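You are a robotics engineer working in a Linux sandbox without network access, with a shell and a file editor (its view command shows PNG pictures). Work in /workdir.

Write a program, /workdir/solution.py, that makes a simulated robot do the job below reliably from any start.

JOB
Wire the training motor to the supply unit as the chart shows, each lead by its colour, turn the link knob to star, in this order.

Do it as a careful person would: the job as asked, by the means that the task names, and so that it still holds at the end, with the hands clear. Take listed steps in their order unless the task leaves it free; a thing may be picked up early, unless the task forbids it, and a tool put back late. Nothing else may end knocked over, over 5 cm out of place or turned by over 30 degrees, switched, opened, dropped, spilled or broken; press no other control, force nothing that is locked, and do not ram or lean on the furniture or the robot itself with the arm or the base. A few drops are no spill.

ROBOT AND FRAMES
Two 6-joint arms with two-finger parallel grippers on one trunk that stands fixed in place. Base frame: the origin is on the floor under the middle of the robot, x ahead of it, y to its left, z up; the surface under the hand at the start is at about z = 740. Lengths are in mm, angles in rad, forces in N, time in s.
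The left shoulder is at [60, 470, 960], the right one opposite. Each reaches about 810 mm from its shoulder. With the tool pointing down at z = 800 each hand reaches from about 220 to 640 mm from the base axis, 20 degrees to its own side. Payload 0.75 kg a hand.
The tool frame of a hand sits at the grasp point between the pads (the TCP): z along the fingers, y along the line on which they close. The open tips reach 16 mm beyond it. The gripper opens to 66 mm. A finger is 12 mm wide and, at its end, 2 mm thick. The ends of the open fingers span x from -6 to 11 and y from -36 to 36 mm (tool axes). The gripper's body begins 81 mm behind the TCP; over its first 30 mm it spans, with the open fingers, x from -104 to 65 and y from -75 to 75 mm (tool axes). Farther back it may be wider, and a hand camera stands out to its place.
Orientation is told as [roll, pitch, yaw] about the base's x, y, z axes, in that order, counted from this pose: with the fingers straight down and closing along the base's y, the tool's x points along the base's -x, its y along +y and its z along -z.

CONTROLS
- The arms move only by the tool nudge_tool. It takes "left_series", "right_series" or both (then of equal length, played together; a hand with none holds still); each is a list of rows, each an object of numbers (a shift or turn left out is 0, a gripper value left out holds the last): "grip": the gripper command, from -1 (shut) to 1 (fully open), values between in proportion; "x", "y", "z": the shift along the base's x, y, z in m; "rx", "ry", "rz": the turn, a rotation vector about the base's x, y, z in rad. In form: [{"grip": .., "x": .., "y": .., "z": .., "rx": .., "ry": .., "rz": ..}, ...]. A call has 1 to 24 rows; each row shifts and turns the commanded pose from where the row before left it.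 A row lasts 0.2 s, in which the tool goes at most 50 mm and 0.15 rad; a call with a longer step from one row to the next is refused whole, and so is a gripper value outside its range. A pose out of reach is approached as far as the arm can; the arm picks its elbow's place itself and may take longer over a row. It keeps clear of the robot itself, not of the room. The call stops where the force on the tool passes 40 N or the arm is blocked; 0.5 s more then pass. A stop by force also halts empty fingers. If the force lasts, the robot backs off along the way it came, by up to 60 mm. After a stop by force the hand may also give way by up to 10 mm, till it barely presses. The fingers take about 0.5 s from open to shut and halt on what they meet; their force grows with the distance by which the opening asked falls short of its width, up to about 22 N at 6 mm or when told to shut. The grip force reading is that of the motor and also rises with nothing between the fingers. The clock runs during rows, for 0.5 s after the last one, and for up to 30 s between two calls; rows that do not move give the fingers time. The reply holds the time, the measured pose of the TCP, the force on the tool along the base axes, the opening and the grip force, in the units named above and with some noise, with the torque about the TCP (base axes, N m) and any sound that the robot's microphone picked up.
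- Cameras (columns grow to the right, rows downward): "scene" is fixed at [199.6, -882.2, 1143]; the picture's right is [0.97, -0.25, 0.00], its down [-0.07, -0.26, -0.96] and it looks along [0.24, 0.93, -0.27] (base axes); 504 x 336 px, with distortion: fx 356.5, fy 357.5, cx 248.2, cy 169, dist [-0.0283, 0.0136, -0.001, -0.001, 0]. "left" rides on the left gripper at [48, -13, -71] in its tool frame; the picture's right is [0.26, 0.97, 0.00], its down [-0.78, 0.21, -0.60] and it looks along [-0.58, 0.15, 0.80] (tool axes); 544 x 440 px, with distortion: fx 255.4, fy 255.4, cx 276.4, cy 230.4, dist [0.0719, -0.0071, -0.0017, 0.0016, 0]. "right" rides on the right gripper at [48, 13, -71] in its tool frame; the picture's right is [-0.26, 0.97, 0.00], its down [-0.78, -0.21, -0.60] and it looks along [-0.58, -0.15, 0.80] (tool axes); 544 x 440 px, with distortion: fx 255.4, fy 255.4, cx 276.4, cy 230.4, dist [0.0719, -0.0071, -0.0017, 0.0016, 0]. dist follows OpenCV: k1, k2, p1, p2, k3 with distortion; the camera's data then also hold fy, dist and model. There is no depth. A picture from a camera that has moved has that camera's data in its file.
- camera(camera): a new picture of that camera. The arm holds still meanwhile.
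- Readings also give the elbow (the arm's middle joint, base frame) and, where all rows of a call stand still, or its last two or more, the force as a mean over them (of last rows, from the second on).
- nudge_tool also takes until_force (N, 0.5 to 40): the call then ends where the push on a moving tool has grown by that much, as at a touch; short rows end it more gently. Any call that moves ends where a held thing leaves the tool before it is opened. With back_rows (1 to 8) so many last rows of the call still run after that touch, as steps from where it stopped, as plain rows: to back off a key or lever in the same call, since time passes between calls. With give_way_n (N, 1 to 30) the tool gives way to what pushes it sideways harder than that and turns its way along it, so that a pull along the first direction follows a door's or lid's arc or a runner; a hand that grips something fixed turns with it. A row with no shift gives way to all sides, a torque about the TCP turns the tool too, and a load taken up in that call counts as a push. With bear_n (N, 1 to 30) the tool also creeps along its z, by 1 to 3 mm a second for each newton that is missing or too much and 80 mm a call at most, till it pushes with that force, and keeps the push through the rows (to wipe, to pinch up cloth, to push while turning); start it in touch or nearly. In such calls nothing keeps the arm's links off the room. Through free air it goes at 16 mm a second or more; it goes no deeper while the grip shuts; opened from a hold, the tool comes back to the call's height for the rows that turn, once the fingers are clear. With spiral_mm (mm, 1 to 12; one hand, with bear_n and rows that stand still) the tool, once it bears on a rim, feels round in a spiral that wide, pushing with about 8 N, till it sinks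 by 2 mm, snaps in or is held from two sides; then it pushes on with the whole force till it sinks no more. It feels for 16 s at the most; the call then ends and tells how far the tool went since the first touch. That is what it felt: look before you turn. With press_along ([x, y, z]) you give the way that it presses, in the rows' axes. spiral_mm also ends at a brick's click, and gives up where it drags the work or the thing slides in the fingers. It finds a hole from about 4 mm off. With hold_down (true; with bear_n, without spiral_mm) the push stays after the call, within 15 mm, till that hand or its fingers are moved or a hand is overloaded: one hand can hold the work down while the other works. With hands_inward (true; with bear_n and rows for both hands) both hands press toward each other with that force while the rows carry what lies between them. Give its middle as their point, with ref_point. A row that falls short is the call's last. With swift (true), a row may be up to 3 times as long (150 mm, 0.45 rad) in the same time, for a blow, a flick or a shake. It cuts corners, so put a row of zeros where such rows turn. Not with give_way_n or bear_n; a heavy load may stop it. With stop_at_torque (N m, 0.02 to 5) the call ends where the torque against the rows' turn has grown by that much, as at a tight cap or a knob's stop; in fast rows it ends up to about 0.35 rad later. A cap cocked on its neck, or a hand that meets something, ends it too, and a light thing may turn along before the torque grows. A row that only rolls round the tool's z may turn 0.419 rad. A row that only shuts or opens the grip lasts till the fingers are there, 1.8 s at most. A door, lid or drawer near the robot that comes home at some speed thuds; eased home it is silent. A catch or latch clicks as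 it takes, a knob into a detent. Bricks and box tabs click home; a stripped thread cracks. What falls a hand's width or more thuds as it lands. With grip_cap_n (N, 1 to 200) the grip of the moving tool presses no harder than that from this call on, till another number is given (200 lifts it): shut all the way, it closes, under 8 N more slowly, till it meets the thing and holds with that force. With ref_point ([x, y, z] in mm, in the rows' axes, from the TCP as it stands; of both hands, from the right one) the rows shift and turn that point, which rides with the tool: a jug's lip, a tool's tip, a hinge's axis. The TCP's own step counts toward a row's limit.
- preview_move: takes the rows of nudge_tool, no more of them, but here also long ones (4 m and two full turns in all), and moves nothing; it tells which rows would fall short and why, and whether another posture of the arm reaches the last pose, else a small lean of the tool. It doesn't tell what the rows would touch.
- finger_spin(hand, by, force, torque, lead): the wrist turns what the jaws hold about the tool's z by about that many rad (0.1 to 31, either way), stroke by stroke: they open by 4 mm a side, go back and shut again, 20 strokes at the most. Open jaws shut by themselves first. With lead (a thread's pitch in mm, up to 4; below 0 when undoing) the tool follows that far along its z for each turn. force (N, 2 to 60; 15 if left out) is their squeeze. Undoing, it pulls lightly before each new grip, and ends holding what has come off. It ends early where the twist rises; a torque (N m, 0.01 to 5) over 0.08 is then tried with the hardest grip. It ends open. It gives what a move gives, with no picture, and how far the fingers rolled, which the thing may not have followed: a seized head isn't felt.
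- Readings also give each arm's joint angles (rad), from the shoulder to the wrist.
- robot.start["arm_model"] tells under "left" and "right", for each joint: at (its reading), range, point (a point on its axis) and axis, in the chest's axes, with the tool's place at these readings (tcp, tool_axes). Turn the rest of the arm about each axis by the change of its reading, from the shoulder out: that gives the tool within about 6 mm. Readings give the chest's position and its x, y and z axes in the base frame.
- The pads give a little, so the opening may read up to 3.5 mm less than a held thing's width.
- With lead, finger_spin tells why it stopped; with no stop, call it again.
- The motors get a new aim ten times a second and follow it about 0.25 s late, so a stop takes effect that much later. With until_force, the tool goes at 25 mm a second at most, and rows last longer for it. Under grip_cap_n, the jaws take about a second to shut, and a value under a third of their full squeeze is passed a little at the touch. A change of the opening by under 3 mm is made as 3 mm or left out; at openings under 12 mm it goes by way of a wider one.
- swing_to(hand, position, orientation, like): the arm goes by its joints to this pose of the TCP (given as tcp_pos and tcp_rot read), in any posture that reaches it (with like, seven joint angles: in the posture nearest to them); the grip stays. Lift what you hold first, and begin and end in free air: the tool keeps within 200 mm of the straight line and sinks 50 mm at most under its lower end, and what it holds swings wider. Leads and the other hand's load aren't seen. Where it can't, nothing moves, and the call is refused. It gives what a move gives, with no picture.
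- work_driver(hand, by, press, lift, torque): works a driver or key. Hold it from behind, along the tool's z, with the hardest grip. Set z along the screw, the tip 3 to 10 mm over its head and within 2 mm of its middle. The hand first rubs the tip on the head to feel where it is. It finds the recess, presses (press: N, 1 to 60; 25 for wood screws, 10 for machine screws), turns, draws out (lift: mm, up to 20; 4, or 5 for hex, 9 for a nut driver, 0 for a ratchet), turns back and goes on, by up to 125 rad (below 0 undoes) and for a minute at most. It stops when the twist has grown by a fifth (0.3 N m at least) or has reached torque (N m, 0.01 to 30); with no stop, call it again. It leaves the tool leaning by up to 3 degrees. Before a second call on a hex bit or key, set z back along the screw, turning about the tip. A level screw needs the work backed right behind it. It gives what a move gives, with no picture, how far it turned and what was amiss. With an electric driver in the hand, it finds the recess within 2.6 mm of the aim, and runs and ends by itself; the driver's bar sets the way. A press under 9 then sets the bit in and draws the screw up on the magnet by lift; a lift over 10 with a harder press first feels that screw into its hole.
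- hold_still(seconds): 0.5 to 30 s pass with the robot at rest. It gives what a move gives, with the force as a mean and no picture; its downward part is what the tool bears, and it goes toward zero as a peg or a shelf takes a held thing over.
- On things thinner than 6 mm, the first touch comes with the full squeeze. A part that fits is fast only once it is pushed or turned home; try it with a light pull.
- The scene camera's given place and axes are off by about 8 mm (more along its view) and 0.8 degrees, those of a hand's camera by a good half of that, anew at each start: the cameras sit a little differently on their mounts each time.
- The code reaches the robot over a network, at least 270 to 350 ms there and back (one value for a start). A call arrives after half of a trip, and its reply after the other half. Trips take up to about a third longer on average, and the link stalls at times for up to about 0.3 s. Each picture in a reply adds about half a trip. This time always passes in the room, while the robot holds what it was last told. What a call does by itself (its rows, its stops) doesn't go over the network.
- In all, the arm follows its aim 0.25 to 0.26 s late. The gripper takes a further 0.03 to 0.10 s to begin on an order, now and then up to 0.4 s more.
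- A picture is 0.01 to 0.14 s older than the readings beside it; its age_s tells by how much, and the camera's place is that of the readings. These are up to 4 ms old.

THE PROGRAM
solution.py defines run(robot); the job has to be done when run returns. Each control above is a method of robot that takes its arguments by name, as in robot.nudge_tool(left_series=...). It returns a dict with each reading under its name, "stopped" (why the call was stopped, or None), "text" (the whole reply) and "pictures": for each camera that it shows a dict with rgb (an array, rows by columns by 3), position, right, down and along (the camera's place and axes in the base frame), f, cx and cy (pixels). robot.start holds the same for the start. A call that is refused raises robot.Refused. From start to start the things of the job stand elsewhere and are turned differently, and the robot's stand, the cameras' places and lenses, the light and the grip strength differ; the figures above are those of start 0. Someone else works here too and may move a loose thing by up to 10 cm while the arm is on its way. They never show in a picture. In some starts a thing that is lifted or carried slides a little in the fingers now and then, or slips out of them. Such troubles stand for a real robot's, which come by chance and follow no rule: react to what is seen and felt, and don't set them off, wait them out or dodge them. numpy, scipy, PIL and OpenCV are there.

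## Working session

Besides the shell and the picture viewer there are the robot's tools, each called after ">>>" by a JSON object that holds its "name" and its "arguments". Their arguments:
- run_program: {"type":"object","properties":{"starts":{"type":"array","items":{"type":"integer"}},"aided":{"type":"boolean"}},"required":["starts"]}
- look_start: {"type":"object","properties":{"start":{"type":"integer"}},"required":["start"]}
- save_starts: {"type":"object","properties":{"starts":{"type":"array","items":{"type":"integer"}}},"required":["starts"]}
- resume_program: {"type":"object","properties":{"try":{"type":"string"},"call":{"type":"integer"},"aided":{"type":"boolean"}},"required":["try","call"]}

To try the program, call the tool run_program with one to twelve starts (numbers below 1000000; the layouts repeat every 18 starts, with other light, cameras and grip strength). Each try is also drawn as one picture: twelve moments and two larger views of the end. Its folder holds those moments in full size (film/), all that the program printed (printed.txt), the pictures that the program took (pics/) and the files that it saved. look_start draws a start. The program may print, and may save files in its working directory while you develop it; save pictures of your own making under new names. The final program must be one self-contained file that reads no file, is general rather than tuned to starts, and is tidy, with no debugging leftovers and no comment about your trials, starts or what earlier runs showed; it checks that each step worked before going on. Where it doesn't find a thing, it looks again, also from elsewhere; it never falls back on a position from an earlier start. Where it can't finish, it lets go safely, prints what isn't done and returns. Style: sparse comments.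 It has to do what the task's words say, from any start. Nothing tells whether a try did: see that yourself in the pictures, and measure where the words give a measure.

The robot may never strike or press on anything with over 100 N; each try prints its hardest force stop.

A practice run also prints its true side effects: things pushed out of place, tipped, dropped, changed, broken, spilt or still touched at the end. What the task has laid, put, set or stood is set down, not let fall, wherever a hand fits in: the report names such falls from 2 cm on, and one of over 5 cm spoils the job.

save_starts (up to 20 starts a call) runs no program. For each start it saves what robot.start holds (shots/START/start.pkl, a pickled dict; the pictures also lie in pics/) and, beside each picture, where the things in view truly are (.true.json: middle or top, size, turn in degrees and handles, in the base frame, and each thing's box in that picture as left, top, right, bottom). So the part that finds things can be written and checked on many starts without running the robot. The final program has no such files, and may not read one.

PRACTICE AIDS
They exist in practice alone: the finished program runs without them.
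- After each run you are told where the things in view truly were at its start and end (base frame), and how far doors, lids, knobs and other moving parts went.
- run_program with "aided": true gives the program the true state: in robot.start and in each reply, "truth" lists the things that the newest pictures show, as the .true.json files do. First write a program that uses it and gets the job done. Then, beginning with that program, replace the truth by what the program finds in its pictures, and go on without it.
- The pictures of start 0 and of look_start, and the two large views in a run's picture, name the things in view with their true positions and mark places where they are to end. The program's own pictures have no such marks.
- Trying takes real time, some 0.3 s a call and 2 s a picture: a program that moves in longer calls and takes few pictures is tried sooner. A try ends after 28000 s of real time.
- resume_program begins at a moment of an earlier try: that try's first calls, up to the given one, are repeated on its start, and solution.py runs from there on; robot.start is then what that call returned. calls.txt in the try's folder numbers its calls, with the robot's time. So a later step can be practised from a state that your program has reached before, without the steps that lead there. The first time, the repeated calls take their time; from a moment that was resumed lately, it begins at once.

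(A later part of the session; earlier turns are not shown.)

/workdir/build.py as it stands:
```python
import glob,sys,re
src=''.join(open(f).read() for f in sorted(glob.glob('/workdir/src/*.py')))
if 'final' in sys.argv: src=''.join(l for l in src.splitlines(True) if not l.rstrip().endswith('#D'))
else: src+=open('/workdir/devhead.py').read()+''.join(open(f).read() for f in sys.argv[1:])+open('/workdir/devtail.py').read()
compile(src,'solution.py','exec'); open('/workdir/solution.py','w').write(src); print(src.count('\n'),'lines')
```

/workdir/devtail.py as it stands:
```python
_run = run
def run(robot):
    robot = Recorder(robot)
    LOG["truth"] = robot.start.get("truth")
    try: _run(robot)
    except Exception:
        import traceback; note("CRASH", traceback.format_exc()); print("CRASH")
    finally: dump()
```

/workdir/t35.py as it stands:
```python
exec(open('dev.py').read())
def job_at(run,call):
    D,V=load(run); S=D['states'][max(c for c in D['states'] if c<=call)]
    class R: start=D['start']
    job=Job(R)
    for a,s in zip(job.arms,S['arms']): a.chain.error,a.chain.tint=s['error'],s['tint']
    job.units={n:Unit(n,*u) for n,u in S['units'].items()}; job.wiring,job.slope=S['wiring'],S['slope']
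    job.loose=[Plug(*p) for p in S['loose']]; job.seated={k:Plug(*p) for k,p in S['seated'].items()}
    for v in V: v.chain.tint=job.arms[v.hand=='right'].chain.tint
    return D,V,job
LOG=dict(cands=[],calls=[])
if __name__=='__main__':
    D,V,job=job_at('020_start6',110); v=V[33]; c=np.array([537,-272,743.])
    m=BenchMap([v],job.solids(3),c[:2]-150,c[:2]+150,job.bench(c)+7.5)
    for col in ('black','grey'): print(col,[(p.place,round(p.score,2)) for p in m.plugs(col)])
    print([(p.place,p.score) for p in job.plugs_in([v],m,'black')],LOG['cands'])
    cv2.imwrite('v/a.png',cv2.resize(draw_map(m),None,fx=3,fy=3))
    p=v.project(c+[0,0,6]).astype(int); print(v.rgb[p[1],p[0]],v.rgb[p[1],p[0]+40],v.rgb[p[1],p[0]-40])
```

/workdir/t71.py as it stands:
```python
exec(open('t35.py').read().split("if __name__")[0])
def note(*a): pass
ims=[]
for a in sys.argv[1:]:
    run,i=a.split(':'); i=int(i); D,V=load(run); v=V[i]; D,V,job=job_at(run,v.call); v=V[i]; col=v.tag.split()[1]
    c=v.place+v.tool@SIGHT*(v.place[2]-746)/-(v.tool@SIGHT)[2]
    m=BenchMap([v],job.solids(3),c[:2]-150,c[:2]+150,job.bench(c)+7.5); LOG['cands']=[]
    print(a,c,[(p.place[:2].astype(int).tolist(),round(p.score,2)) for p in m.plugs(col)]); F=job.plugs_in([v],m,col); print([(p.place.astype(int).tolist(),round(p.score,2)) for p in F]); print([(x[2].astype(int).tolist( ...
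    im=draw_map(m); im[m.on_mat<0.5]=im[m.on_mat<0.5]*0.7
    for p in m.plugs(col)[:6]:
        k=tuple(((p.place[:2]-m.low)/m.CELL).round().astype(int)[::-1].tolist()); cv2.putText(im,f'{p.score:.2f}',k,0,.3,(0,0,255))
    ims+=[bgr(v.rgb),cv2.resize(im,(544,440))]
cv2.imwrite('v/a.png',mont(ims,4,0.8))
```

```bash
cd /workdir && grep -nE "TASK|TROUBLE|loose|put down|SEATED|NOSNAP|RAKE|pinched|RESEAT|DEFER|DRAW|CRASH|above" runs/032_start42/log.txt | cut -c1-220 | head -50; grep -h DEFER runs/032*/log.txt
```

```text
33:[62] loose brown[365 181]1.64 brown[ 380 -317]1.63 black[438 222]1.55 black[ 536 -272]1.50 grey[408 129]1.62 grey[ 345 -368]1.27 blue[ 430 -150]1.65 blue[478 353]1.65 green[406 345]1.66 green[ 305 -130]1.65
35:[62] TASK green supply left 15.0 [406.48 345.42 745.02] 
36:[64] view 28 above green
56:[89] SEATED supply green T[522  50 788] t91
57:[89] TASK blue supply left 15.0 [478.62 353.05 744.76] 
58:[92] view 31 above blue
78:[117] SEATED supply blue T[522  90 788] t90
79:[117] TASK grey supply left 15.0 [408.95 129.23 745.32] 
80:[120] view 34 above grey
81:[122] view 35 above grey
82:[122] TROUBLE the grey plug is not seen where it was
93:[143] loose brown[ 381 -318]1.67 brown[365 182]1.63 black[430 216]1.59 black[ 536 -273]1.53 grey[ 345 -374]1.16 blue[ 409 -218]1.66 green[ 293 -142]1.67
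102:[160] loose brown[ 381 -318]1.66 brown[365 182]1.65 black[429 216]1.55 black[ 536 -272]1.49 grey[ 345 -374]1.16 grey[410 129]1.03 blue[ 409 -218]1.65 green[ 293 -142]1.67
103:[160] TASK grey supply left 15.0 [410.17 129.26 745.64] 
104:[162] view 54 above grey
105:[164] view 55 above grey
106:[164] TROUBLE the grey plug is not seen where it was
117:[185] loose brown[ 381 -318]1.67 brown[365 182]1.62 black[430 216]1.59 black[ 537 -273]1.52 grey[ 345 -370]1.21 grey[414 398]0.91 blue[ 410 -218]1.66 green[ 293 -142]1.66
126:[202] loose brown[ 381 -318]1.65 brown[365 182]1.65 black[429 216]1.55 black[ 536 -272]1.49 grey[ 345 -370]1.20 blue[ 409 -218]1.65 green[ 293 -142]1.66
135:[219] loose brown[ 381 -318]1.65 brown[365 182]1.65 black[429 216]1.56 black[ 537 -272]1.49 grey[ 346 -368]1.26 blue[ 409 -218]1.65 green[ 293 -142]1.66
136:[219] TASK black motor right 15.0 [ 537.07 -272.86  743.2 ] 
137:[221] view 82 above black
145:[232] put down [ 365.38 -149.05  748.05] 11.7
146:[234] TASK black motor right 15.0 [ 365.38 -149.05  748.05] 
147:[237] view 84 above black
167:[264] SEATED motor black T[522 -80 788] t91
168:[264] TASK brown motor right 15.0 [ 381.2  -318.93  744.08] 
169:[267] view 87 above brown
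189:[292] SEATED motor brown T[ 522 -120  788] t91
190:[292] TASK grey motor right 15.0 [ 346.09 -368.59  744.99] 
191:[295] view 90 above grey
210:[319] SEATED motor grey T[ 522 -160  788] t90
211:[319] TASK blue motor right 15.0 [ 409.82 -218.17  744.46] 
212:[322] view 93 above blue
232:[347] SEATED motor blue T[ 522 -200  788] t90
243:[369] loose brown[378 187]1.64 black[422 246]1.62 grey[411 136]0.86 green[ 288 -152]1.67
252:[386] loose brown[378 187]1.65 black[422 246]1.60 grey[411 137]0.82 green[ 288 -152]1.67
261:[403] loose brown[378 187]1.64 black[422 246]1.62 grey[411 137]0.83 green[ 288 -152]1.67
262:[403] TASK grey supply left 15.0 [411.58 137.03 745.35] 
263:[405] view 122 above grey
268:[411] pinched [ 0.44 -0.47 -0.27] 2.0 [-4.6  7.9  2.5]
269:[413] put down [322.47 124.9  749.39] 2.0
270:[415] TASK grey supply left 15.0 [322.47 124.9  749.39] 
271:[418] view 124 above grey
272:[420] view 125 above grey
291:[444] SEATED supply grey T[522 130 788] t90
292:[444] TASK brown supply left 15.0 [378.21 187.95 745.51] 
293:[447] view 128 above brown
313:[472] SEATED supply brown T[522 210 788] t91
314:[472] TASK black supply left 15.0 [422.01 246.02 744.54] 
[136] DEFER {'blue'}
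[255] DEFER {'black', 'grey'}
[282] DEFER {'blue'}
```

```bash
cd /workdir && python t71.py 032_start42:34 032_start42:35 032_start42:54 032_start42:55 032_start42:122 032_start42:90
```

```text
032_start42:34 [408.21 124.61 746.  ] [([409, 121], np.float32(0.75)), ([258, 58], np.float32(0.55)), ([256, 169], np.float32(0.53))]
[]
[([409, 120, 745], np.float32(0.75), 0.59)]
032_start42:35 [414.49  84.11 746.  ] [([395, 0], np.float32(0.66)), ([373, -58], np.float32(0.63))]
[]
[([393, 1, 744], np.float32(0.66), 0.44)]
032_start42:54 [405.97 121.87 746.  ] [([410, 121], np.float32(0.76)), ([256, 156], np.float32(0.6)), ([254, 95], np.float32(0.55)), ([260, 57], np.float32(0.48))]
[]
[([410, 124, 745], np.float32(0.76), 0.6), ([254, 157, 748], np.float32(0.6), 0.47), ([254, 93, 747], np.float32(0.55), 0.4)]
032_start42:55 [406.62  86.15 746.  ] []
[]
[]
032_start42:122 [405.19 131.48 746.  ] [([412, 140], np.float32(1.02)), ([255, 112], np.float32(0.64)), ([254, 216], np.float32(0.62))]
[([411, 138, 744], np.float32(1.45))]
[([411, 138, 744], np.float32(1.02), 0.94), ([254, 111, 747], np.float32(0.64), 0.38), ([253, 216, 747], np.float32(0.62), 0.39)]
032_start42:90 [ 349.29 -356.43  746.  ] [([344, -369], np.float32(0.93)), ([257, -268], np.float32(0.48)), ([268, -387], np.float32(0.46))]
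[([344, -368, 743], np.float32(1.27))]
[([344, -368, 743], np.float32(0.93), 1.0), ([270, -385, 745], np.float32(0.46), 0.49)]
```

View /workdir/v/a.png

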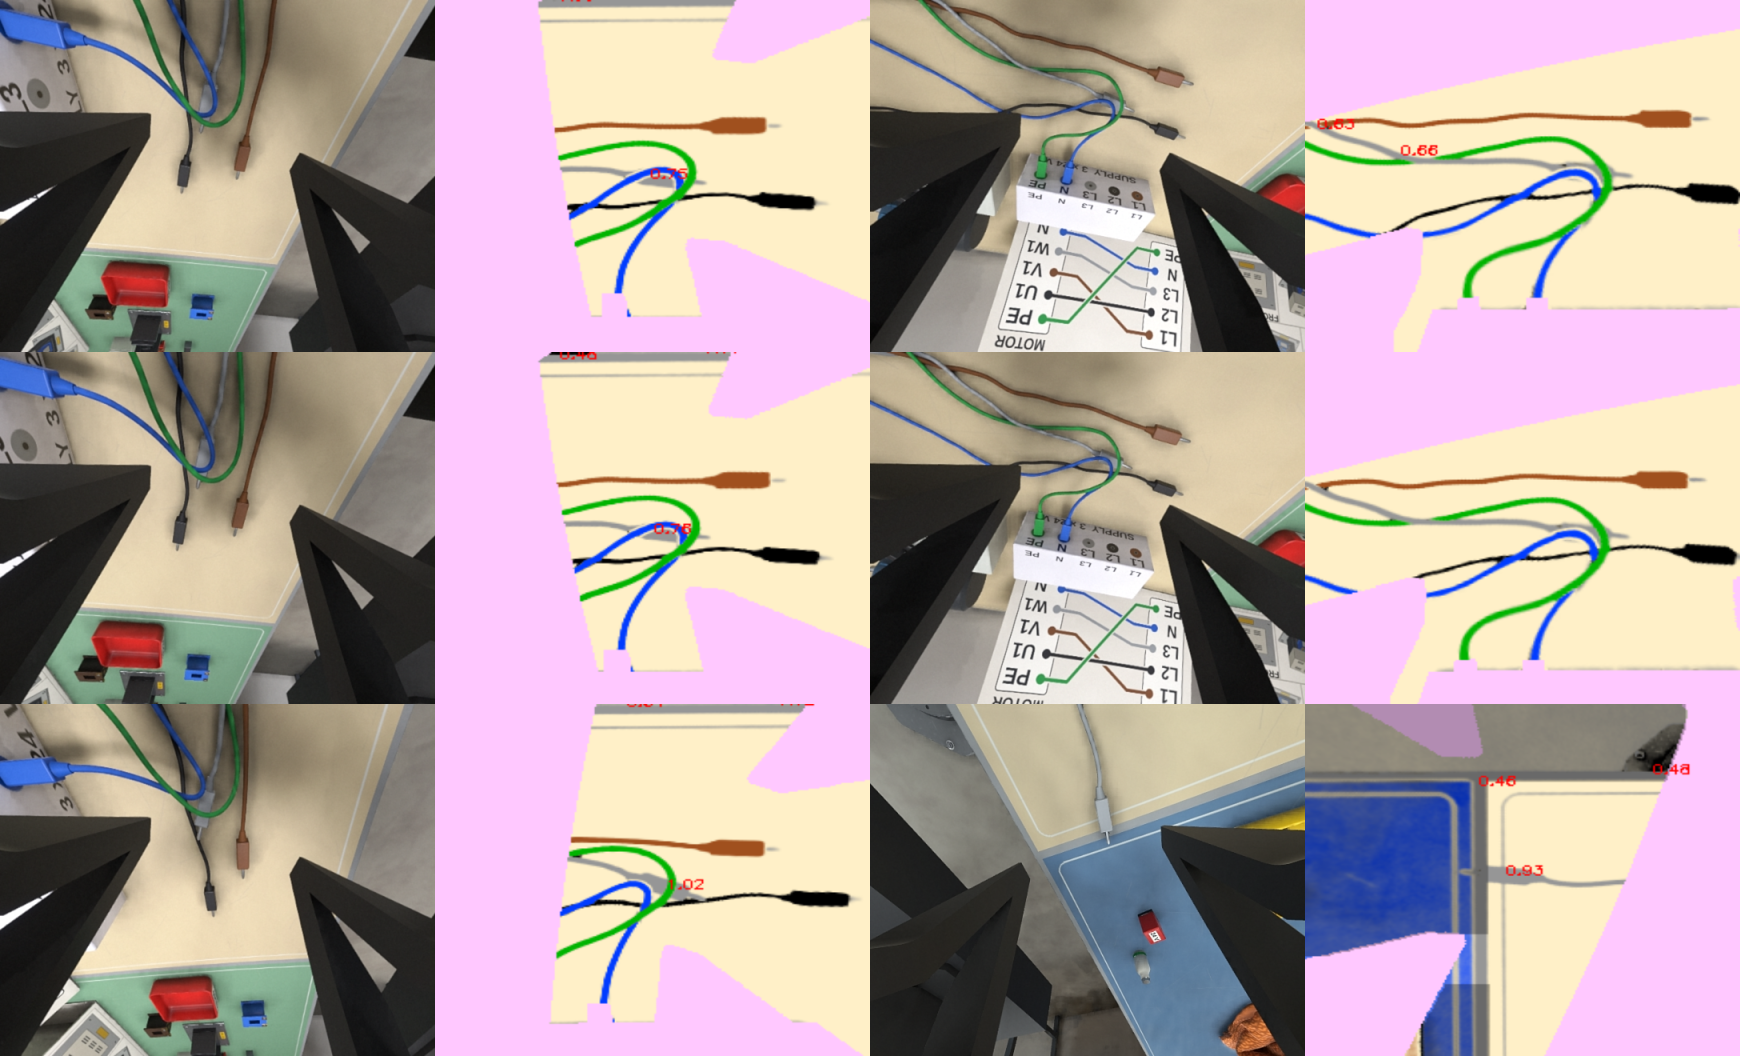

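```bash
cd /workdir && ls && wc -l src/*.py && python build.py && wc -l solution.py
```

```text
build.py
dev.py
devhead.py
devtail.py
err0.py
exp_0.py
exp_a.py
exp_b.py
exp_head.py
exp_k.py
exp_r.py
exp_s.py
exp_survey.py
exp_t.py
exp_u.py
fit1.py
fr.pkl
kin0.py
lib0.py
link.py
mem.py
mem2.py
mkexp.py
mks0.py
mont.py
p1.py
p2.py
p3.py
p4.py
p40.py
p41.py
p42.py
p5.py
pics
rp.py
runs
sfm.py
sfm2.py
shots
show.py
solution.py
src
src_021
src_027
src_030
start0
summ.py
t1.py
t10.py
t11.py
t12.py
t13.py
t14.py
t15.py
t16.py
t17.py
t18.py
t19.py
t2.py
t20.py
t21.py
t22.py
t23.py
t24.py
t25.py
t26.py
t27.py
t28.py
t29.py
t3.py
t30.py
t31.py
t32.py
t33.py
t34.py
t35.py
t36.py
t37.py
t4.py
t40.py
t41.py
t42.py
t43.py
t44.py
t45.py
t46.py
t47.py
t48.py
t49.py
t5.py
t50.py
t51.py
t52.py
t53.py
t54.py
t55.py
t56.py
t57.py
t6.py
t60.py
t61.py
t62.py
t63.py
t64.py
t65.py
t66.py
t67.py
t68.py
t7.py
t70.py
t71.py
t72.py
t73.py
t74.py
t8.py
t9.py
v
   175 src/a_base.py
   166 src/b_calib.py
   188 src/c_arm.py
   277 src/d_see.py
   256 src/e_plug.py
   204 src/f_site.py
   598 src/g_job.py
    97 src/h_knob.py
  1961 total
2037 lines
2037 solution.py
```

```bash
cd /workdir && cat src/a_base.py src/b_calib.py
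```

```text
"""Wire the training motor to the supply unit as the chart shows, then turn the link knob to star."""
import collections
import contextlib
import functools
import itertools

import cv2
import numpy as np
from scipy import ndimage, sparse
from scipy.optimize import least_squares
from scipy.sparse.linalg import spsolve
from scipy.spatial.transform import Rotation

HANDS = ("left", "right")
JOINTS = [0, 1, 3, 4, 5, 6]
UP = np.array([0.0, 0.0, 1.0])
BENCH = 740.0
TOOL_DOWN = np.diag([-1.0, 1.0, -1.0])
# A finger's cross-sections: z, least and greatest x, inner and outer y beyond half the opening.
FINGER = [(16, -2.5, 7, 0.3, 2.3), (0, -9, 10, 2.0, 8.7), (-20, -18, 14, 4.0, 17.7), (-38, -26, 22, 5.5, 29),
          (-68, -34, 27, 5.5, 30)]


def unit(v):
    v = np.asarray(v, float)
    return v / np.linalg.norm(v, axis=-1, keepdims=True)


def turn(vector):
    return Rotation.from_rotvec(vector).as_matrix()


def turn_between(a, b):
    return Rotation.from_matrix(b @ a.T).as_rotvec()


def attitude(roll=0.0, pitch=0.0, yaw=0.0):
    return Rotation.from_euler("xyz", [roll, pitch, yaw]).as_matrix() @ TOOL_DOWN


def heading(axes):
    return np.arctan2(axes[1, 0], axes[0, 0])


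def skew(v):
    return np.cross(np.eye(3), v[..., None, :])


def finger_corners(opening, side):
    """The corners of a finger's cross-sections, in the tool's axes."""
    return np.array([[x, side * (opening / 2 + y), z] for z, front, back, inner, outer in FINGER
                     for x in (front, back) for y in (inner, outer)])


class Chain:
    """An arm's kinematics, with the errors of its joint readings and of its camera's mount."""

    def __init__(self, start, hand):
        model = start["arm_model"][hand]
        chest = np.array(start["chest position"], float)
        self.at = np.array(model["at"])[JOINTS]
        self.limits = np.array(model["range"])[JOINTS]
        self.points = np.array(model["point"])[JOINTS] + chest
        self.axes = unit(np.array(model["axis"])[JOINTS])
        self.tcp = np.array(model["tcp"]) + chest
        self.tool = Rotation.from_matrix(np.array(model["tool_axes"]).T).as_matrix()
        place, axes = camera_pose(start["pictures"][hand])
        self.mount = self.tool.T @ (place - self.tcp), self.tool.T @ axes
        self.error = np.zeros(12)
        self.tint = np.zeros(2)

    def links(self, q):
        R, t, points, axes = np.eye(3), np.zeros(3), [], []
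        for point, axis, step in zip(self.points, self.axes, turn(self.axes * (q - self.at)[:, None])):
            points.append(R @ point + t)
            axes.append(R @ axis)
            t = t + R @ (point - step @ point)
            R = R @ step
        return R @ self.tcp + t, R @ self.tool, np.array(points), np.array(axes)

    def pose(self, q):
        return self.links(q)[:2]

    def true_pose(self, q):
        return self.pose(q + self.error[:6])

    def solve(self, p, R, q):
        """The joints near q for this pose, or None where it is out of reach."""
        q = np.array(q, float)
        for _ in range(40):
            p0, R0, points, axes = self.links(q)
            miss = np.r_[p - p0, 200 * turn_between(R0, R)]
            if np.linalg.norm(miss) < 0.005:
                return q
            J = np.r_[np.cross(axes, p0 - points).T, 200 * axes.T]
            step = np.linalg.solve(J.T @ J + 4 * np.eye(6), J.T @ miss)
            q += step * min(1.0, 0.4 / np.abs(step).max())
        return None

    def camera(self, q):
        p, R = self.true_pose(q)
        return p + R @ (self.mount[0] + self.error[6:9]), R @ turn(self.error[9:]) @ self.mount[1]

    def camera_slopes(self, q):
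        """How the camera's place and turn change with each of the twelve errors."""
        _, R, points, axes = self.links(q + self.error[:6])
        place, none = self.camera(q)[0], np.zeros((3, 3))
        return np.block([[np.cross(axes, place - points).T, R, none], [axes.T, none, R]])


def camera_pose(picture):
    axes = np.column_stack([picture[k] for k in ("right", "down", "along")])
    return np.array(picture["position"], float), Rotation.from_matrix(axes).as_matrix()


class View:
    """A hand camera's picture with the joints at which it was taken."""

    def __init__(self, picture, chain, q, opening):
        self.rgb, self.chain, self.opening = picture["rgb"], chain, opening
        self.f = np.array([picture["f"], picture.get("fy", picture["f"])])
        self.centre = np.array([picture["cx"], picture["cy"]])
        self.dist = np.array(picture.get("dist", np.zeros(5)), float)
        place, axes = camera_pose(picture)
        R = axes @ chain.mount[1].T
        exact = chain.solve(place - R @ chain.mount[0], R, q)
        self.q = q if exact is None else exact
        self.update()

    def update(self):
        self.place, self.axes = self.chain.camera(self.q)
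        self.tcp, self.tool = self.chain.true_pose(self.q)
        self.finger_distance = self.measure_fingers()

    def project(self, points):
        local = (np.asarray(points, float) - self.place) @ self.axes
        depth = np.maximum(local[..., 2], np.hypot(local[..., 0], local[..., 1]) / 2.5)
        x, y = local[..., 0] / depth, local[..., 1] / depth
        r2 = x * x + y * y
        k1, k2, p1, p2, k3 = self.dist
        s = 1 + r2 * (k1 + r2 * (k2 + r2 * k3))
        bent = np.stack([x * s + 2 * p1 * x * y + p2 * (r2 + 2 * x * x),
                         y * s + 2 * p2 * x * y + p1 * (r2 + 2 * y * y)], -1)
        return bent * self.f + self.centre

    def straighten(self, pixels):
        K = np.array([[self.f[0], 0, self.centre[0]], [0, self.f[1], self.centre[1]], [0, 0, 1]])
        pixels = np.asarray(pixels, float).reshape(-1, 1, 2)
        return cv2.undistortPointsIter(pixels, K, self.dist, None, None, (3, 20, 1e-8))[:, 0]

    def sample(self, image, points):
        pixels = self.project(points).astype(np.float32)
        flat = pixels.reshape(-1, pixels.shape[-2], 2)
        values = cv2.remap(image, flat[..., 0], flat[..., 1], cv2.INTER_LINEAR)
        return values.reshape(pixels.shape[:-1] + image.shape[2:])

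    def rays(self, straight):
        return unit(np.c_[straight, np.ones(len(straight))] @ self.axes.T)

    def shows(self, points, margin=3):
        """Which of the points are in the picture and clear of the fingers."""
        free = np.pad(~self.fingers(margin)[2:-2, 2:-2], 2).astype(np.float32)
        return self.sample(free, points) > 0.99

    def fingers(self, margin):
        """Where the fingers hide the scene."""
        return self.finger_distance <= margin

    def measure_fingers(self):
        mask = np.zeros(self.rgb.shape[:2], np.uint8)
        for side in (1, -1):
            pixels = self.project(self.tcp + finger_corners(self.opening, side) @ self.tool.T)
            for k in range(0, len(pixels) - 4, 4):
                cv2.fillConvexPoly(mask, cv2.convexHull(np.round(pixels[k:k + 8]).astype(np.int32)), 1)
        return np.minimum(cv2.distanceTransform(1 - mask, cv2.DIST_L2, 3), 255).astype(np.uint8)


# Calibration: the joint readings and camera mounts are fitted to features seen from many poses.

ERROR_SPREAD = np.r_[np.radians([1, 1, 1, 2.5, 2.5, 2.5]), [4.0] * 3, np.radians([0.5] * 3)]
VIEW_SPREAD = np.r_[[0.15] * 3, np.radians([0.04] * 3)]


def tip_corner(opening, side):
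    return np.array([7.0, side * (opening / 2 + 0.5), 16.0])


def find_fingertips(views):
    """The corners of the open fingertips, as pairs of a point on the tool and its sighting."""
    view = views[0]
    bright = np.percentile([v.rgb.max(2) for v in views], 80, axis=0).astype(np.float32)
    found = []
    for side in (1, -1):
        corner = tip_corner(view.opening, side)
        pixel, beyond = view.project(view.tcp + np.array([corner, corner + [1, -0.6 * side, 0.6]]) @ view.tool.T)
        origin = np.round(pixel).astype(int) - 45
        patch = cv2.resize(bright[origin[1]:origin[1] + 90, origin[0]:origin[0] + 90], None, fx=4, fy=4,
                           interpolation=cv2.INTER_CUBIC)
        dark = patch < np.percentile(patch, [2, 90]).mean()
        _, labels, stats, _ = cv2.connectedComponentsWithStats(dark.astype(np.uint8))
        finger = np.argwhere(labels == 1 + np.argmax(stats[1:, cv2.CC_STAT_AREA]))[:, ::-1]
        ahead = finger @ unit(beyond - pixel)
        tip = (finger[ahead > ahead.max() - 2].mean(0) + 0.5) / 4 - 0.5 + origin
        found.append((corner, view.straighten(tip)[0]))
    return found


def find_features(view):
    grey = cv2.cvtColor(view.rgb, cv2.COLOR_RGB2GRAY)
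    free = ~view.fingers(10)
    grey = cv2.convertScaleAbs(grey, alpha=max(1.0, 245 / np.percentile(grey[free], 98)))
    points, looks = cv2.SIFT_create(900, contrastThreshold=0.02).detectAndCompute(grey, free.astype(np.uint8))
    if len(points) < 10:
        return None
    spots = view.straighten(np.array([p.pt for p in points]) - 0.25)
    return spots, np.sqrt(looks / looks.sum(1, keepdims=True)), np.array([p.size for p in points])


def link_features(views, features, matches, gate):
    """Tracks, as lists of a view's number and a sighting, of the matches that the geometry allows."""
    parent = {}

    def root(a):
        while parent.setdefault(a, a) != a:
            a = parent[a]
        return a

    for (i, j), pairs in matches.items():
        first, second = features[i][0][pairs[:, 0]], features[j][0][pairs[:, 1]]
        a, b, base = views[i].rays(first), views[j].rays(second), views[j].place - views[i].place
        normal = np.cross(a, b)
        area = np.linalg.norm(normal, axis=1) + 1e-9
        s, t = (np.sum(np.cross(base, d) * normal, 1) / area ** 2 for d in (b, a))
        size = features[i][2][pairs[:, 0]] * s / (features[j][2][pairs[:, 1]] * t + 1e-9)
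        good = (np.minimum(s, t) > 40) & (s < 900) & (np.abs(normal @ base) / area < gate * s)
        good &= (size > 0.55) & (size < 1.8)
        if good.sum() < 8:
            continue
        if gate > 0.01:
            _, agree = cv2.findEssentialMat(first[good], second[good], np.eye(3), cv2.RANSAC, 0.999, 0.004)
            if agree is None or agree.sum() < 14:
                continue
            good[good] = agree[:, 0] > 0
        for p, q in pairs[good]:
            parent[root((i, p))] = root((j, q))
    tracks = {}
    for i, k in list(parent):
        tracks.setdefault(root((i, k)), []).append((i, features[i][0][k]))
    return [t for t in tracks.values() if len({i for i, _ in t}) >= max(3, 0.8 * len(t))]


def fingertip_rows(chains, tips, width):
    """Least-squares rows that tie each camera's mount to the fingertips that it sees."""
    rows, misses = [], []
    for k, chain in enumerate(chains):
        def miss(error):
            place, axes = chain.mount[0] + error[:3], turn(error[3:]) @ chain.mount[1]
            local = np.array([(corner - place) @ axes for corner, _ in tips[k]])
            return (local[:, :2] / local[:, 2:] - [spot for _, spot in tips[k]]).ravel() / 0.002

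        now = miss(chain.error[6:])
        rows.append(np.zeros((len(now), width)))
        rows[-1][:, 12 * k + 6:12 * k + 12] = np.array([miss(chain.error[6:] + d) - now for d in 1e-5 * np.eye(6)]).T / 1e-5
        misses.append(now)
    return sparse.csr_matrix(np.vstack(rows)), np.concatenate(misses)


def apply_errors(chains, views, change):
    for k, chain in enumerate(chains):
        chain.error = chain.error + change[12 * k:12 * k + 12]
    for view in views:
        view.update()


def adjust(chains, tips, views, tracks, coarse):
    """Bundle adjustment; returns how many sightings agree, per view, and the places of the features."""
    seen_in = np.array([i for t in tracks for i, _ in t])
    spots = np.array([spot for t in tracks for _, spot in t])
    mark = np.repeat(np.arange(len(tracks)), [len(t) for t in tracks])
    owner = np.array([chains.index(v.chain) for v in views])
    rays = unit(np.einsum("nij,nj->ni", np.array([v.axes for v in views])[seen_in], np.c_[spots, np.ones(len(spots))]))
    across = np.eye(3) - rays[:, :, None] * rays[:, None]
    A, b = np.tile(1e-6 * np.eye(3), (len(tracks), 1, 1)), np.zeros((len(tracks), 3, 1))
    np.add.at(A, mark, across)
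    np.add.at(b, mark, across @ np.array([v.place for v in views])[seen_in, :, None])
    marks = np.linalg.solve(A, b)[..., 0]
    shake = np.zeros((len(views), 6))
    n_arm, n_view = 12 * len(chains), 6 * len(views)
    columns = np.c_[12 * owner[seen_in, None] + np.arange(12), n_arm + 6 * seen_in[:, None] + np.arange(6),
                    n_arm + n_view + 3 * mark[:, None] + np.arange(3)]
    prior = np.r_[np.tile(ERROR_SPREAD, len(chains)), np.tile(VIEW_SPREAD, len(views)), np.full(marks.size, 100)] ** -2
    focal = views[0].f[0]
    for step in range(16 if coarse else 8):
        places = (np.array([v.place for v in views]) + shake[:, :3])[seen_in]
        axes = (turn(shake[:, 3:]) @ np.array([v.axes for v in views]))[seen_in]
        slopes = np.array([v.chain.camera_slopes(v.q) for v in views])[seen_in]
        reach = marks[mark] - places
        local = np.einsum("nji,nj->ni", axes, reach)
        depth = np.maximum(local[:, 2:], 20)
        miss = (local[:, :2] / depth - spots) * focal
        size = np.linalg.norm(miss, axis=1)
        scale = max(0.5, 15 * 0.7 ** step) if coarse else 0.5
        weight = (local[:, 2] > 20) / np.sqrt(1 + (size / scale) ** 2) / max(0.4, scale / 2)
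        J = np.zeros((len(mark), 2, 3))
        J[:, 0, 0] = J[:, 1, 1] = focal / depth[:, 0]
        J[:, :, 2] = -focal * local[:, :2] / depth ** 2
        by_mark = J @ axes.transpose(0, 2, 1) * weight[:, None, None]
        by_view = np.concatenate([-by_mark, by_mark @ skew(reach)], 2)
        J = sparse.csr_matrix((np.concatenate([by_view @ slopes, by_view, by_mark], 2).ravel(),
                               (np.repeat(np.arange(2 * len(mark)), 21), np.repeat(columns, 2, 0).ravel())),
                              shape=(2 * len(mark), len(prior)))
        tip_rows, tip_miss = fingertip_rows(chains, tips, len(prior))
        J, miss = sparse.vstack([J, tip_rows]), np.r_[(miss * weight[:, None]).ravel(), tip_miss]
        now = np.r_[np.concatenate([c.error for c in chains]), shake.ravel(), np.zeros(marks.size)]
        change = spsolve((J.T @ J + sparse.diags(prior)).tocsc(), -J.T @ miss - prior * now)
        apply_errors(chains, views, change)
        shake += change[n_arm:n_arm + n_view].reshape(-1, 6)
        marks += change[n_arm + n_view:].reshape(-1, 3)
    return np.bincount(seen_in[size < 1], minlength=len(views)), marks[np.bincount(mark, size < 1) >= 3]


def calibrate(chains, views, known_tracks=()):
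    """Fits the errors of both arms; returns how many sightings bear out each view, and the features' places."""
    tips = [find_fingertips([v for v in views if v.chain is chain]) for chain in chains]
    rows, miss = fingertip_rows(chains, tips, 12 * len(chains))
    change = spsolve((rows.T @ rows + sparse.diags(np.tile(ERROR_SPREAD, len(chains)) ** -2)).tocsc(), -rows.T @ miss)
    apply_errors(chains, views, change)
    features = [find_features(v) for v in views]
    matcher, matches = cv2.BFMatcher(), {}
    for i, j in itertools.combinations([k for k, f in enumerate(features) if f], 2):
        pairs = [(a.queryIdx, a.trainIdx) for a, b in matcher.knnMatch(features[i][1], features[j][1], k=2)
                 if a.distance < 0.8 * b.distance]
        if len(pairs) >= 8:
            matches[i, j] = np.array(pairs)
    support, marks = np.zeros(len(views), int), np.zeros((0, 3))
    for gate in (0.15, 0.03, 0.005):
        tracks = link_features(views, features, matches, gate) + list(known_tracks)
        if len(tracks) < 20:
            break
        support, marks = adjust(chains, tips, views, tracks, gate > 0.01)
    return support, marks
```

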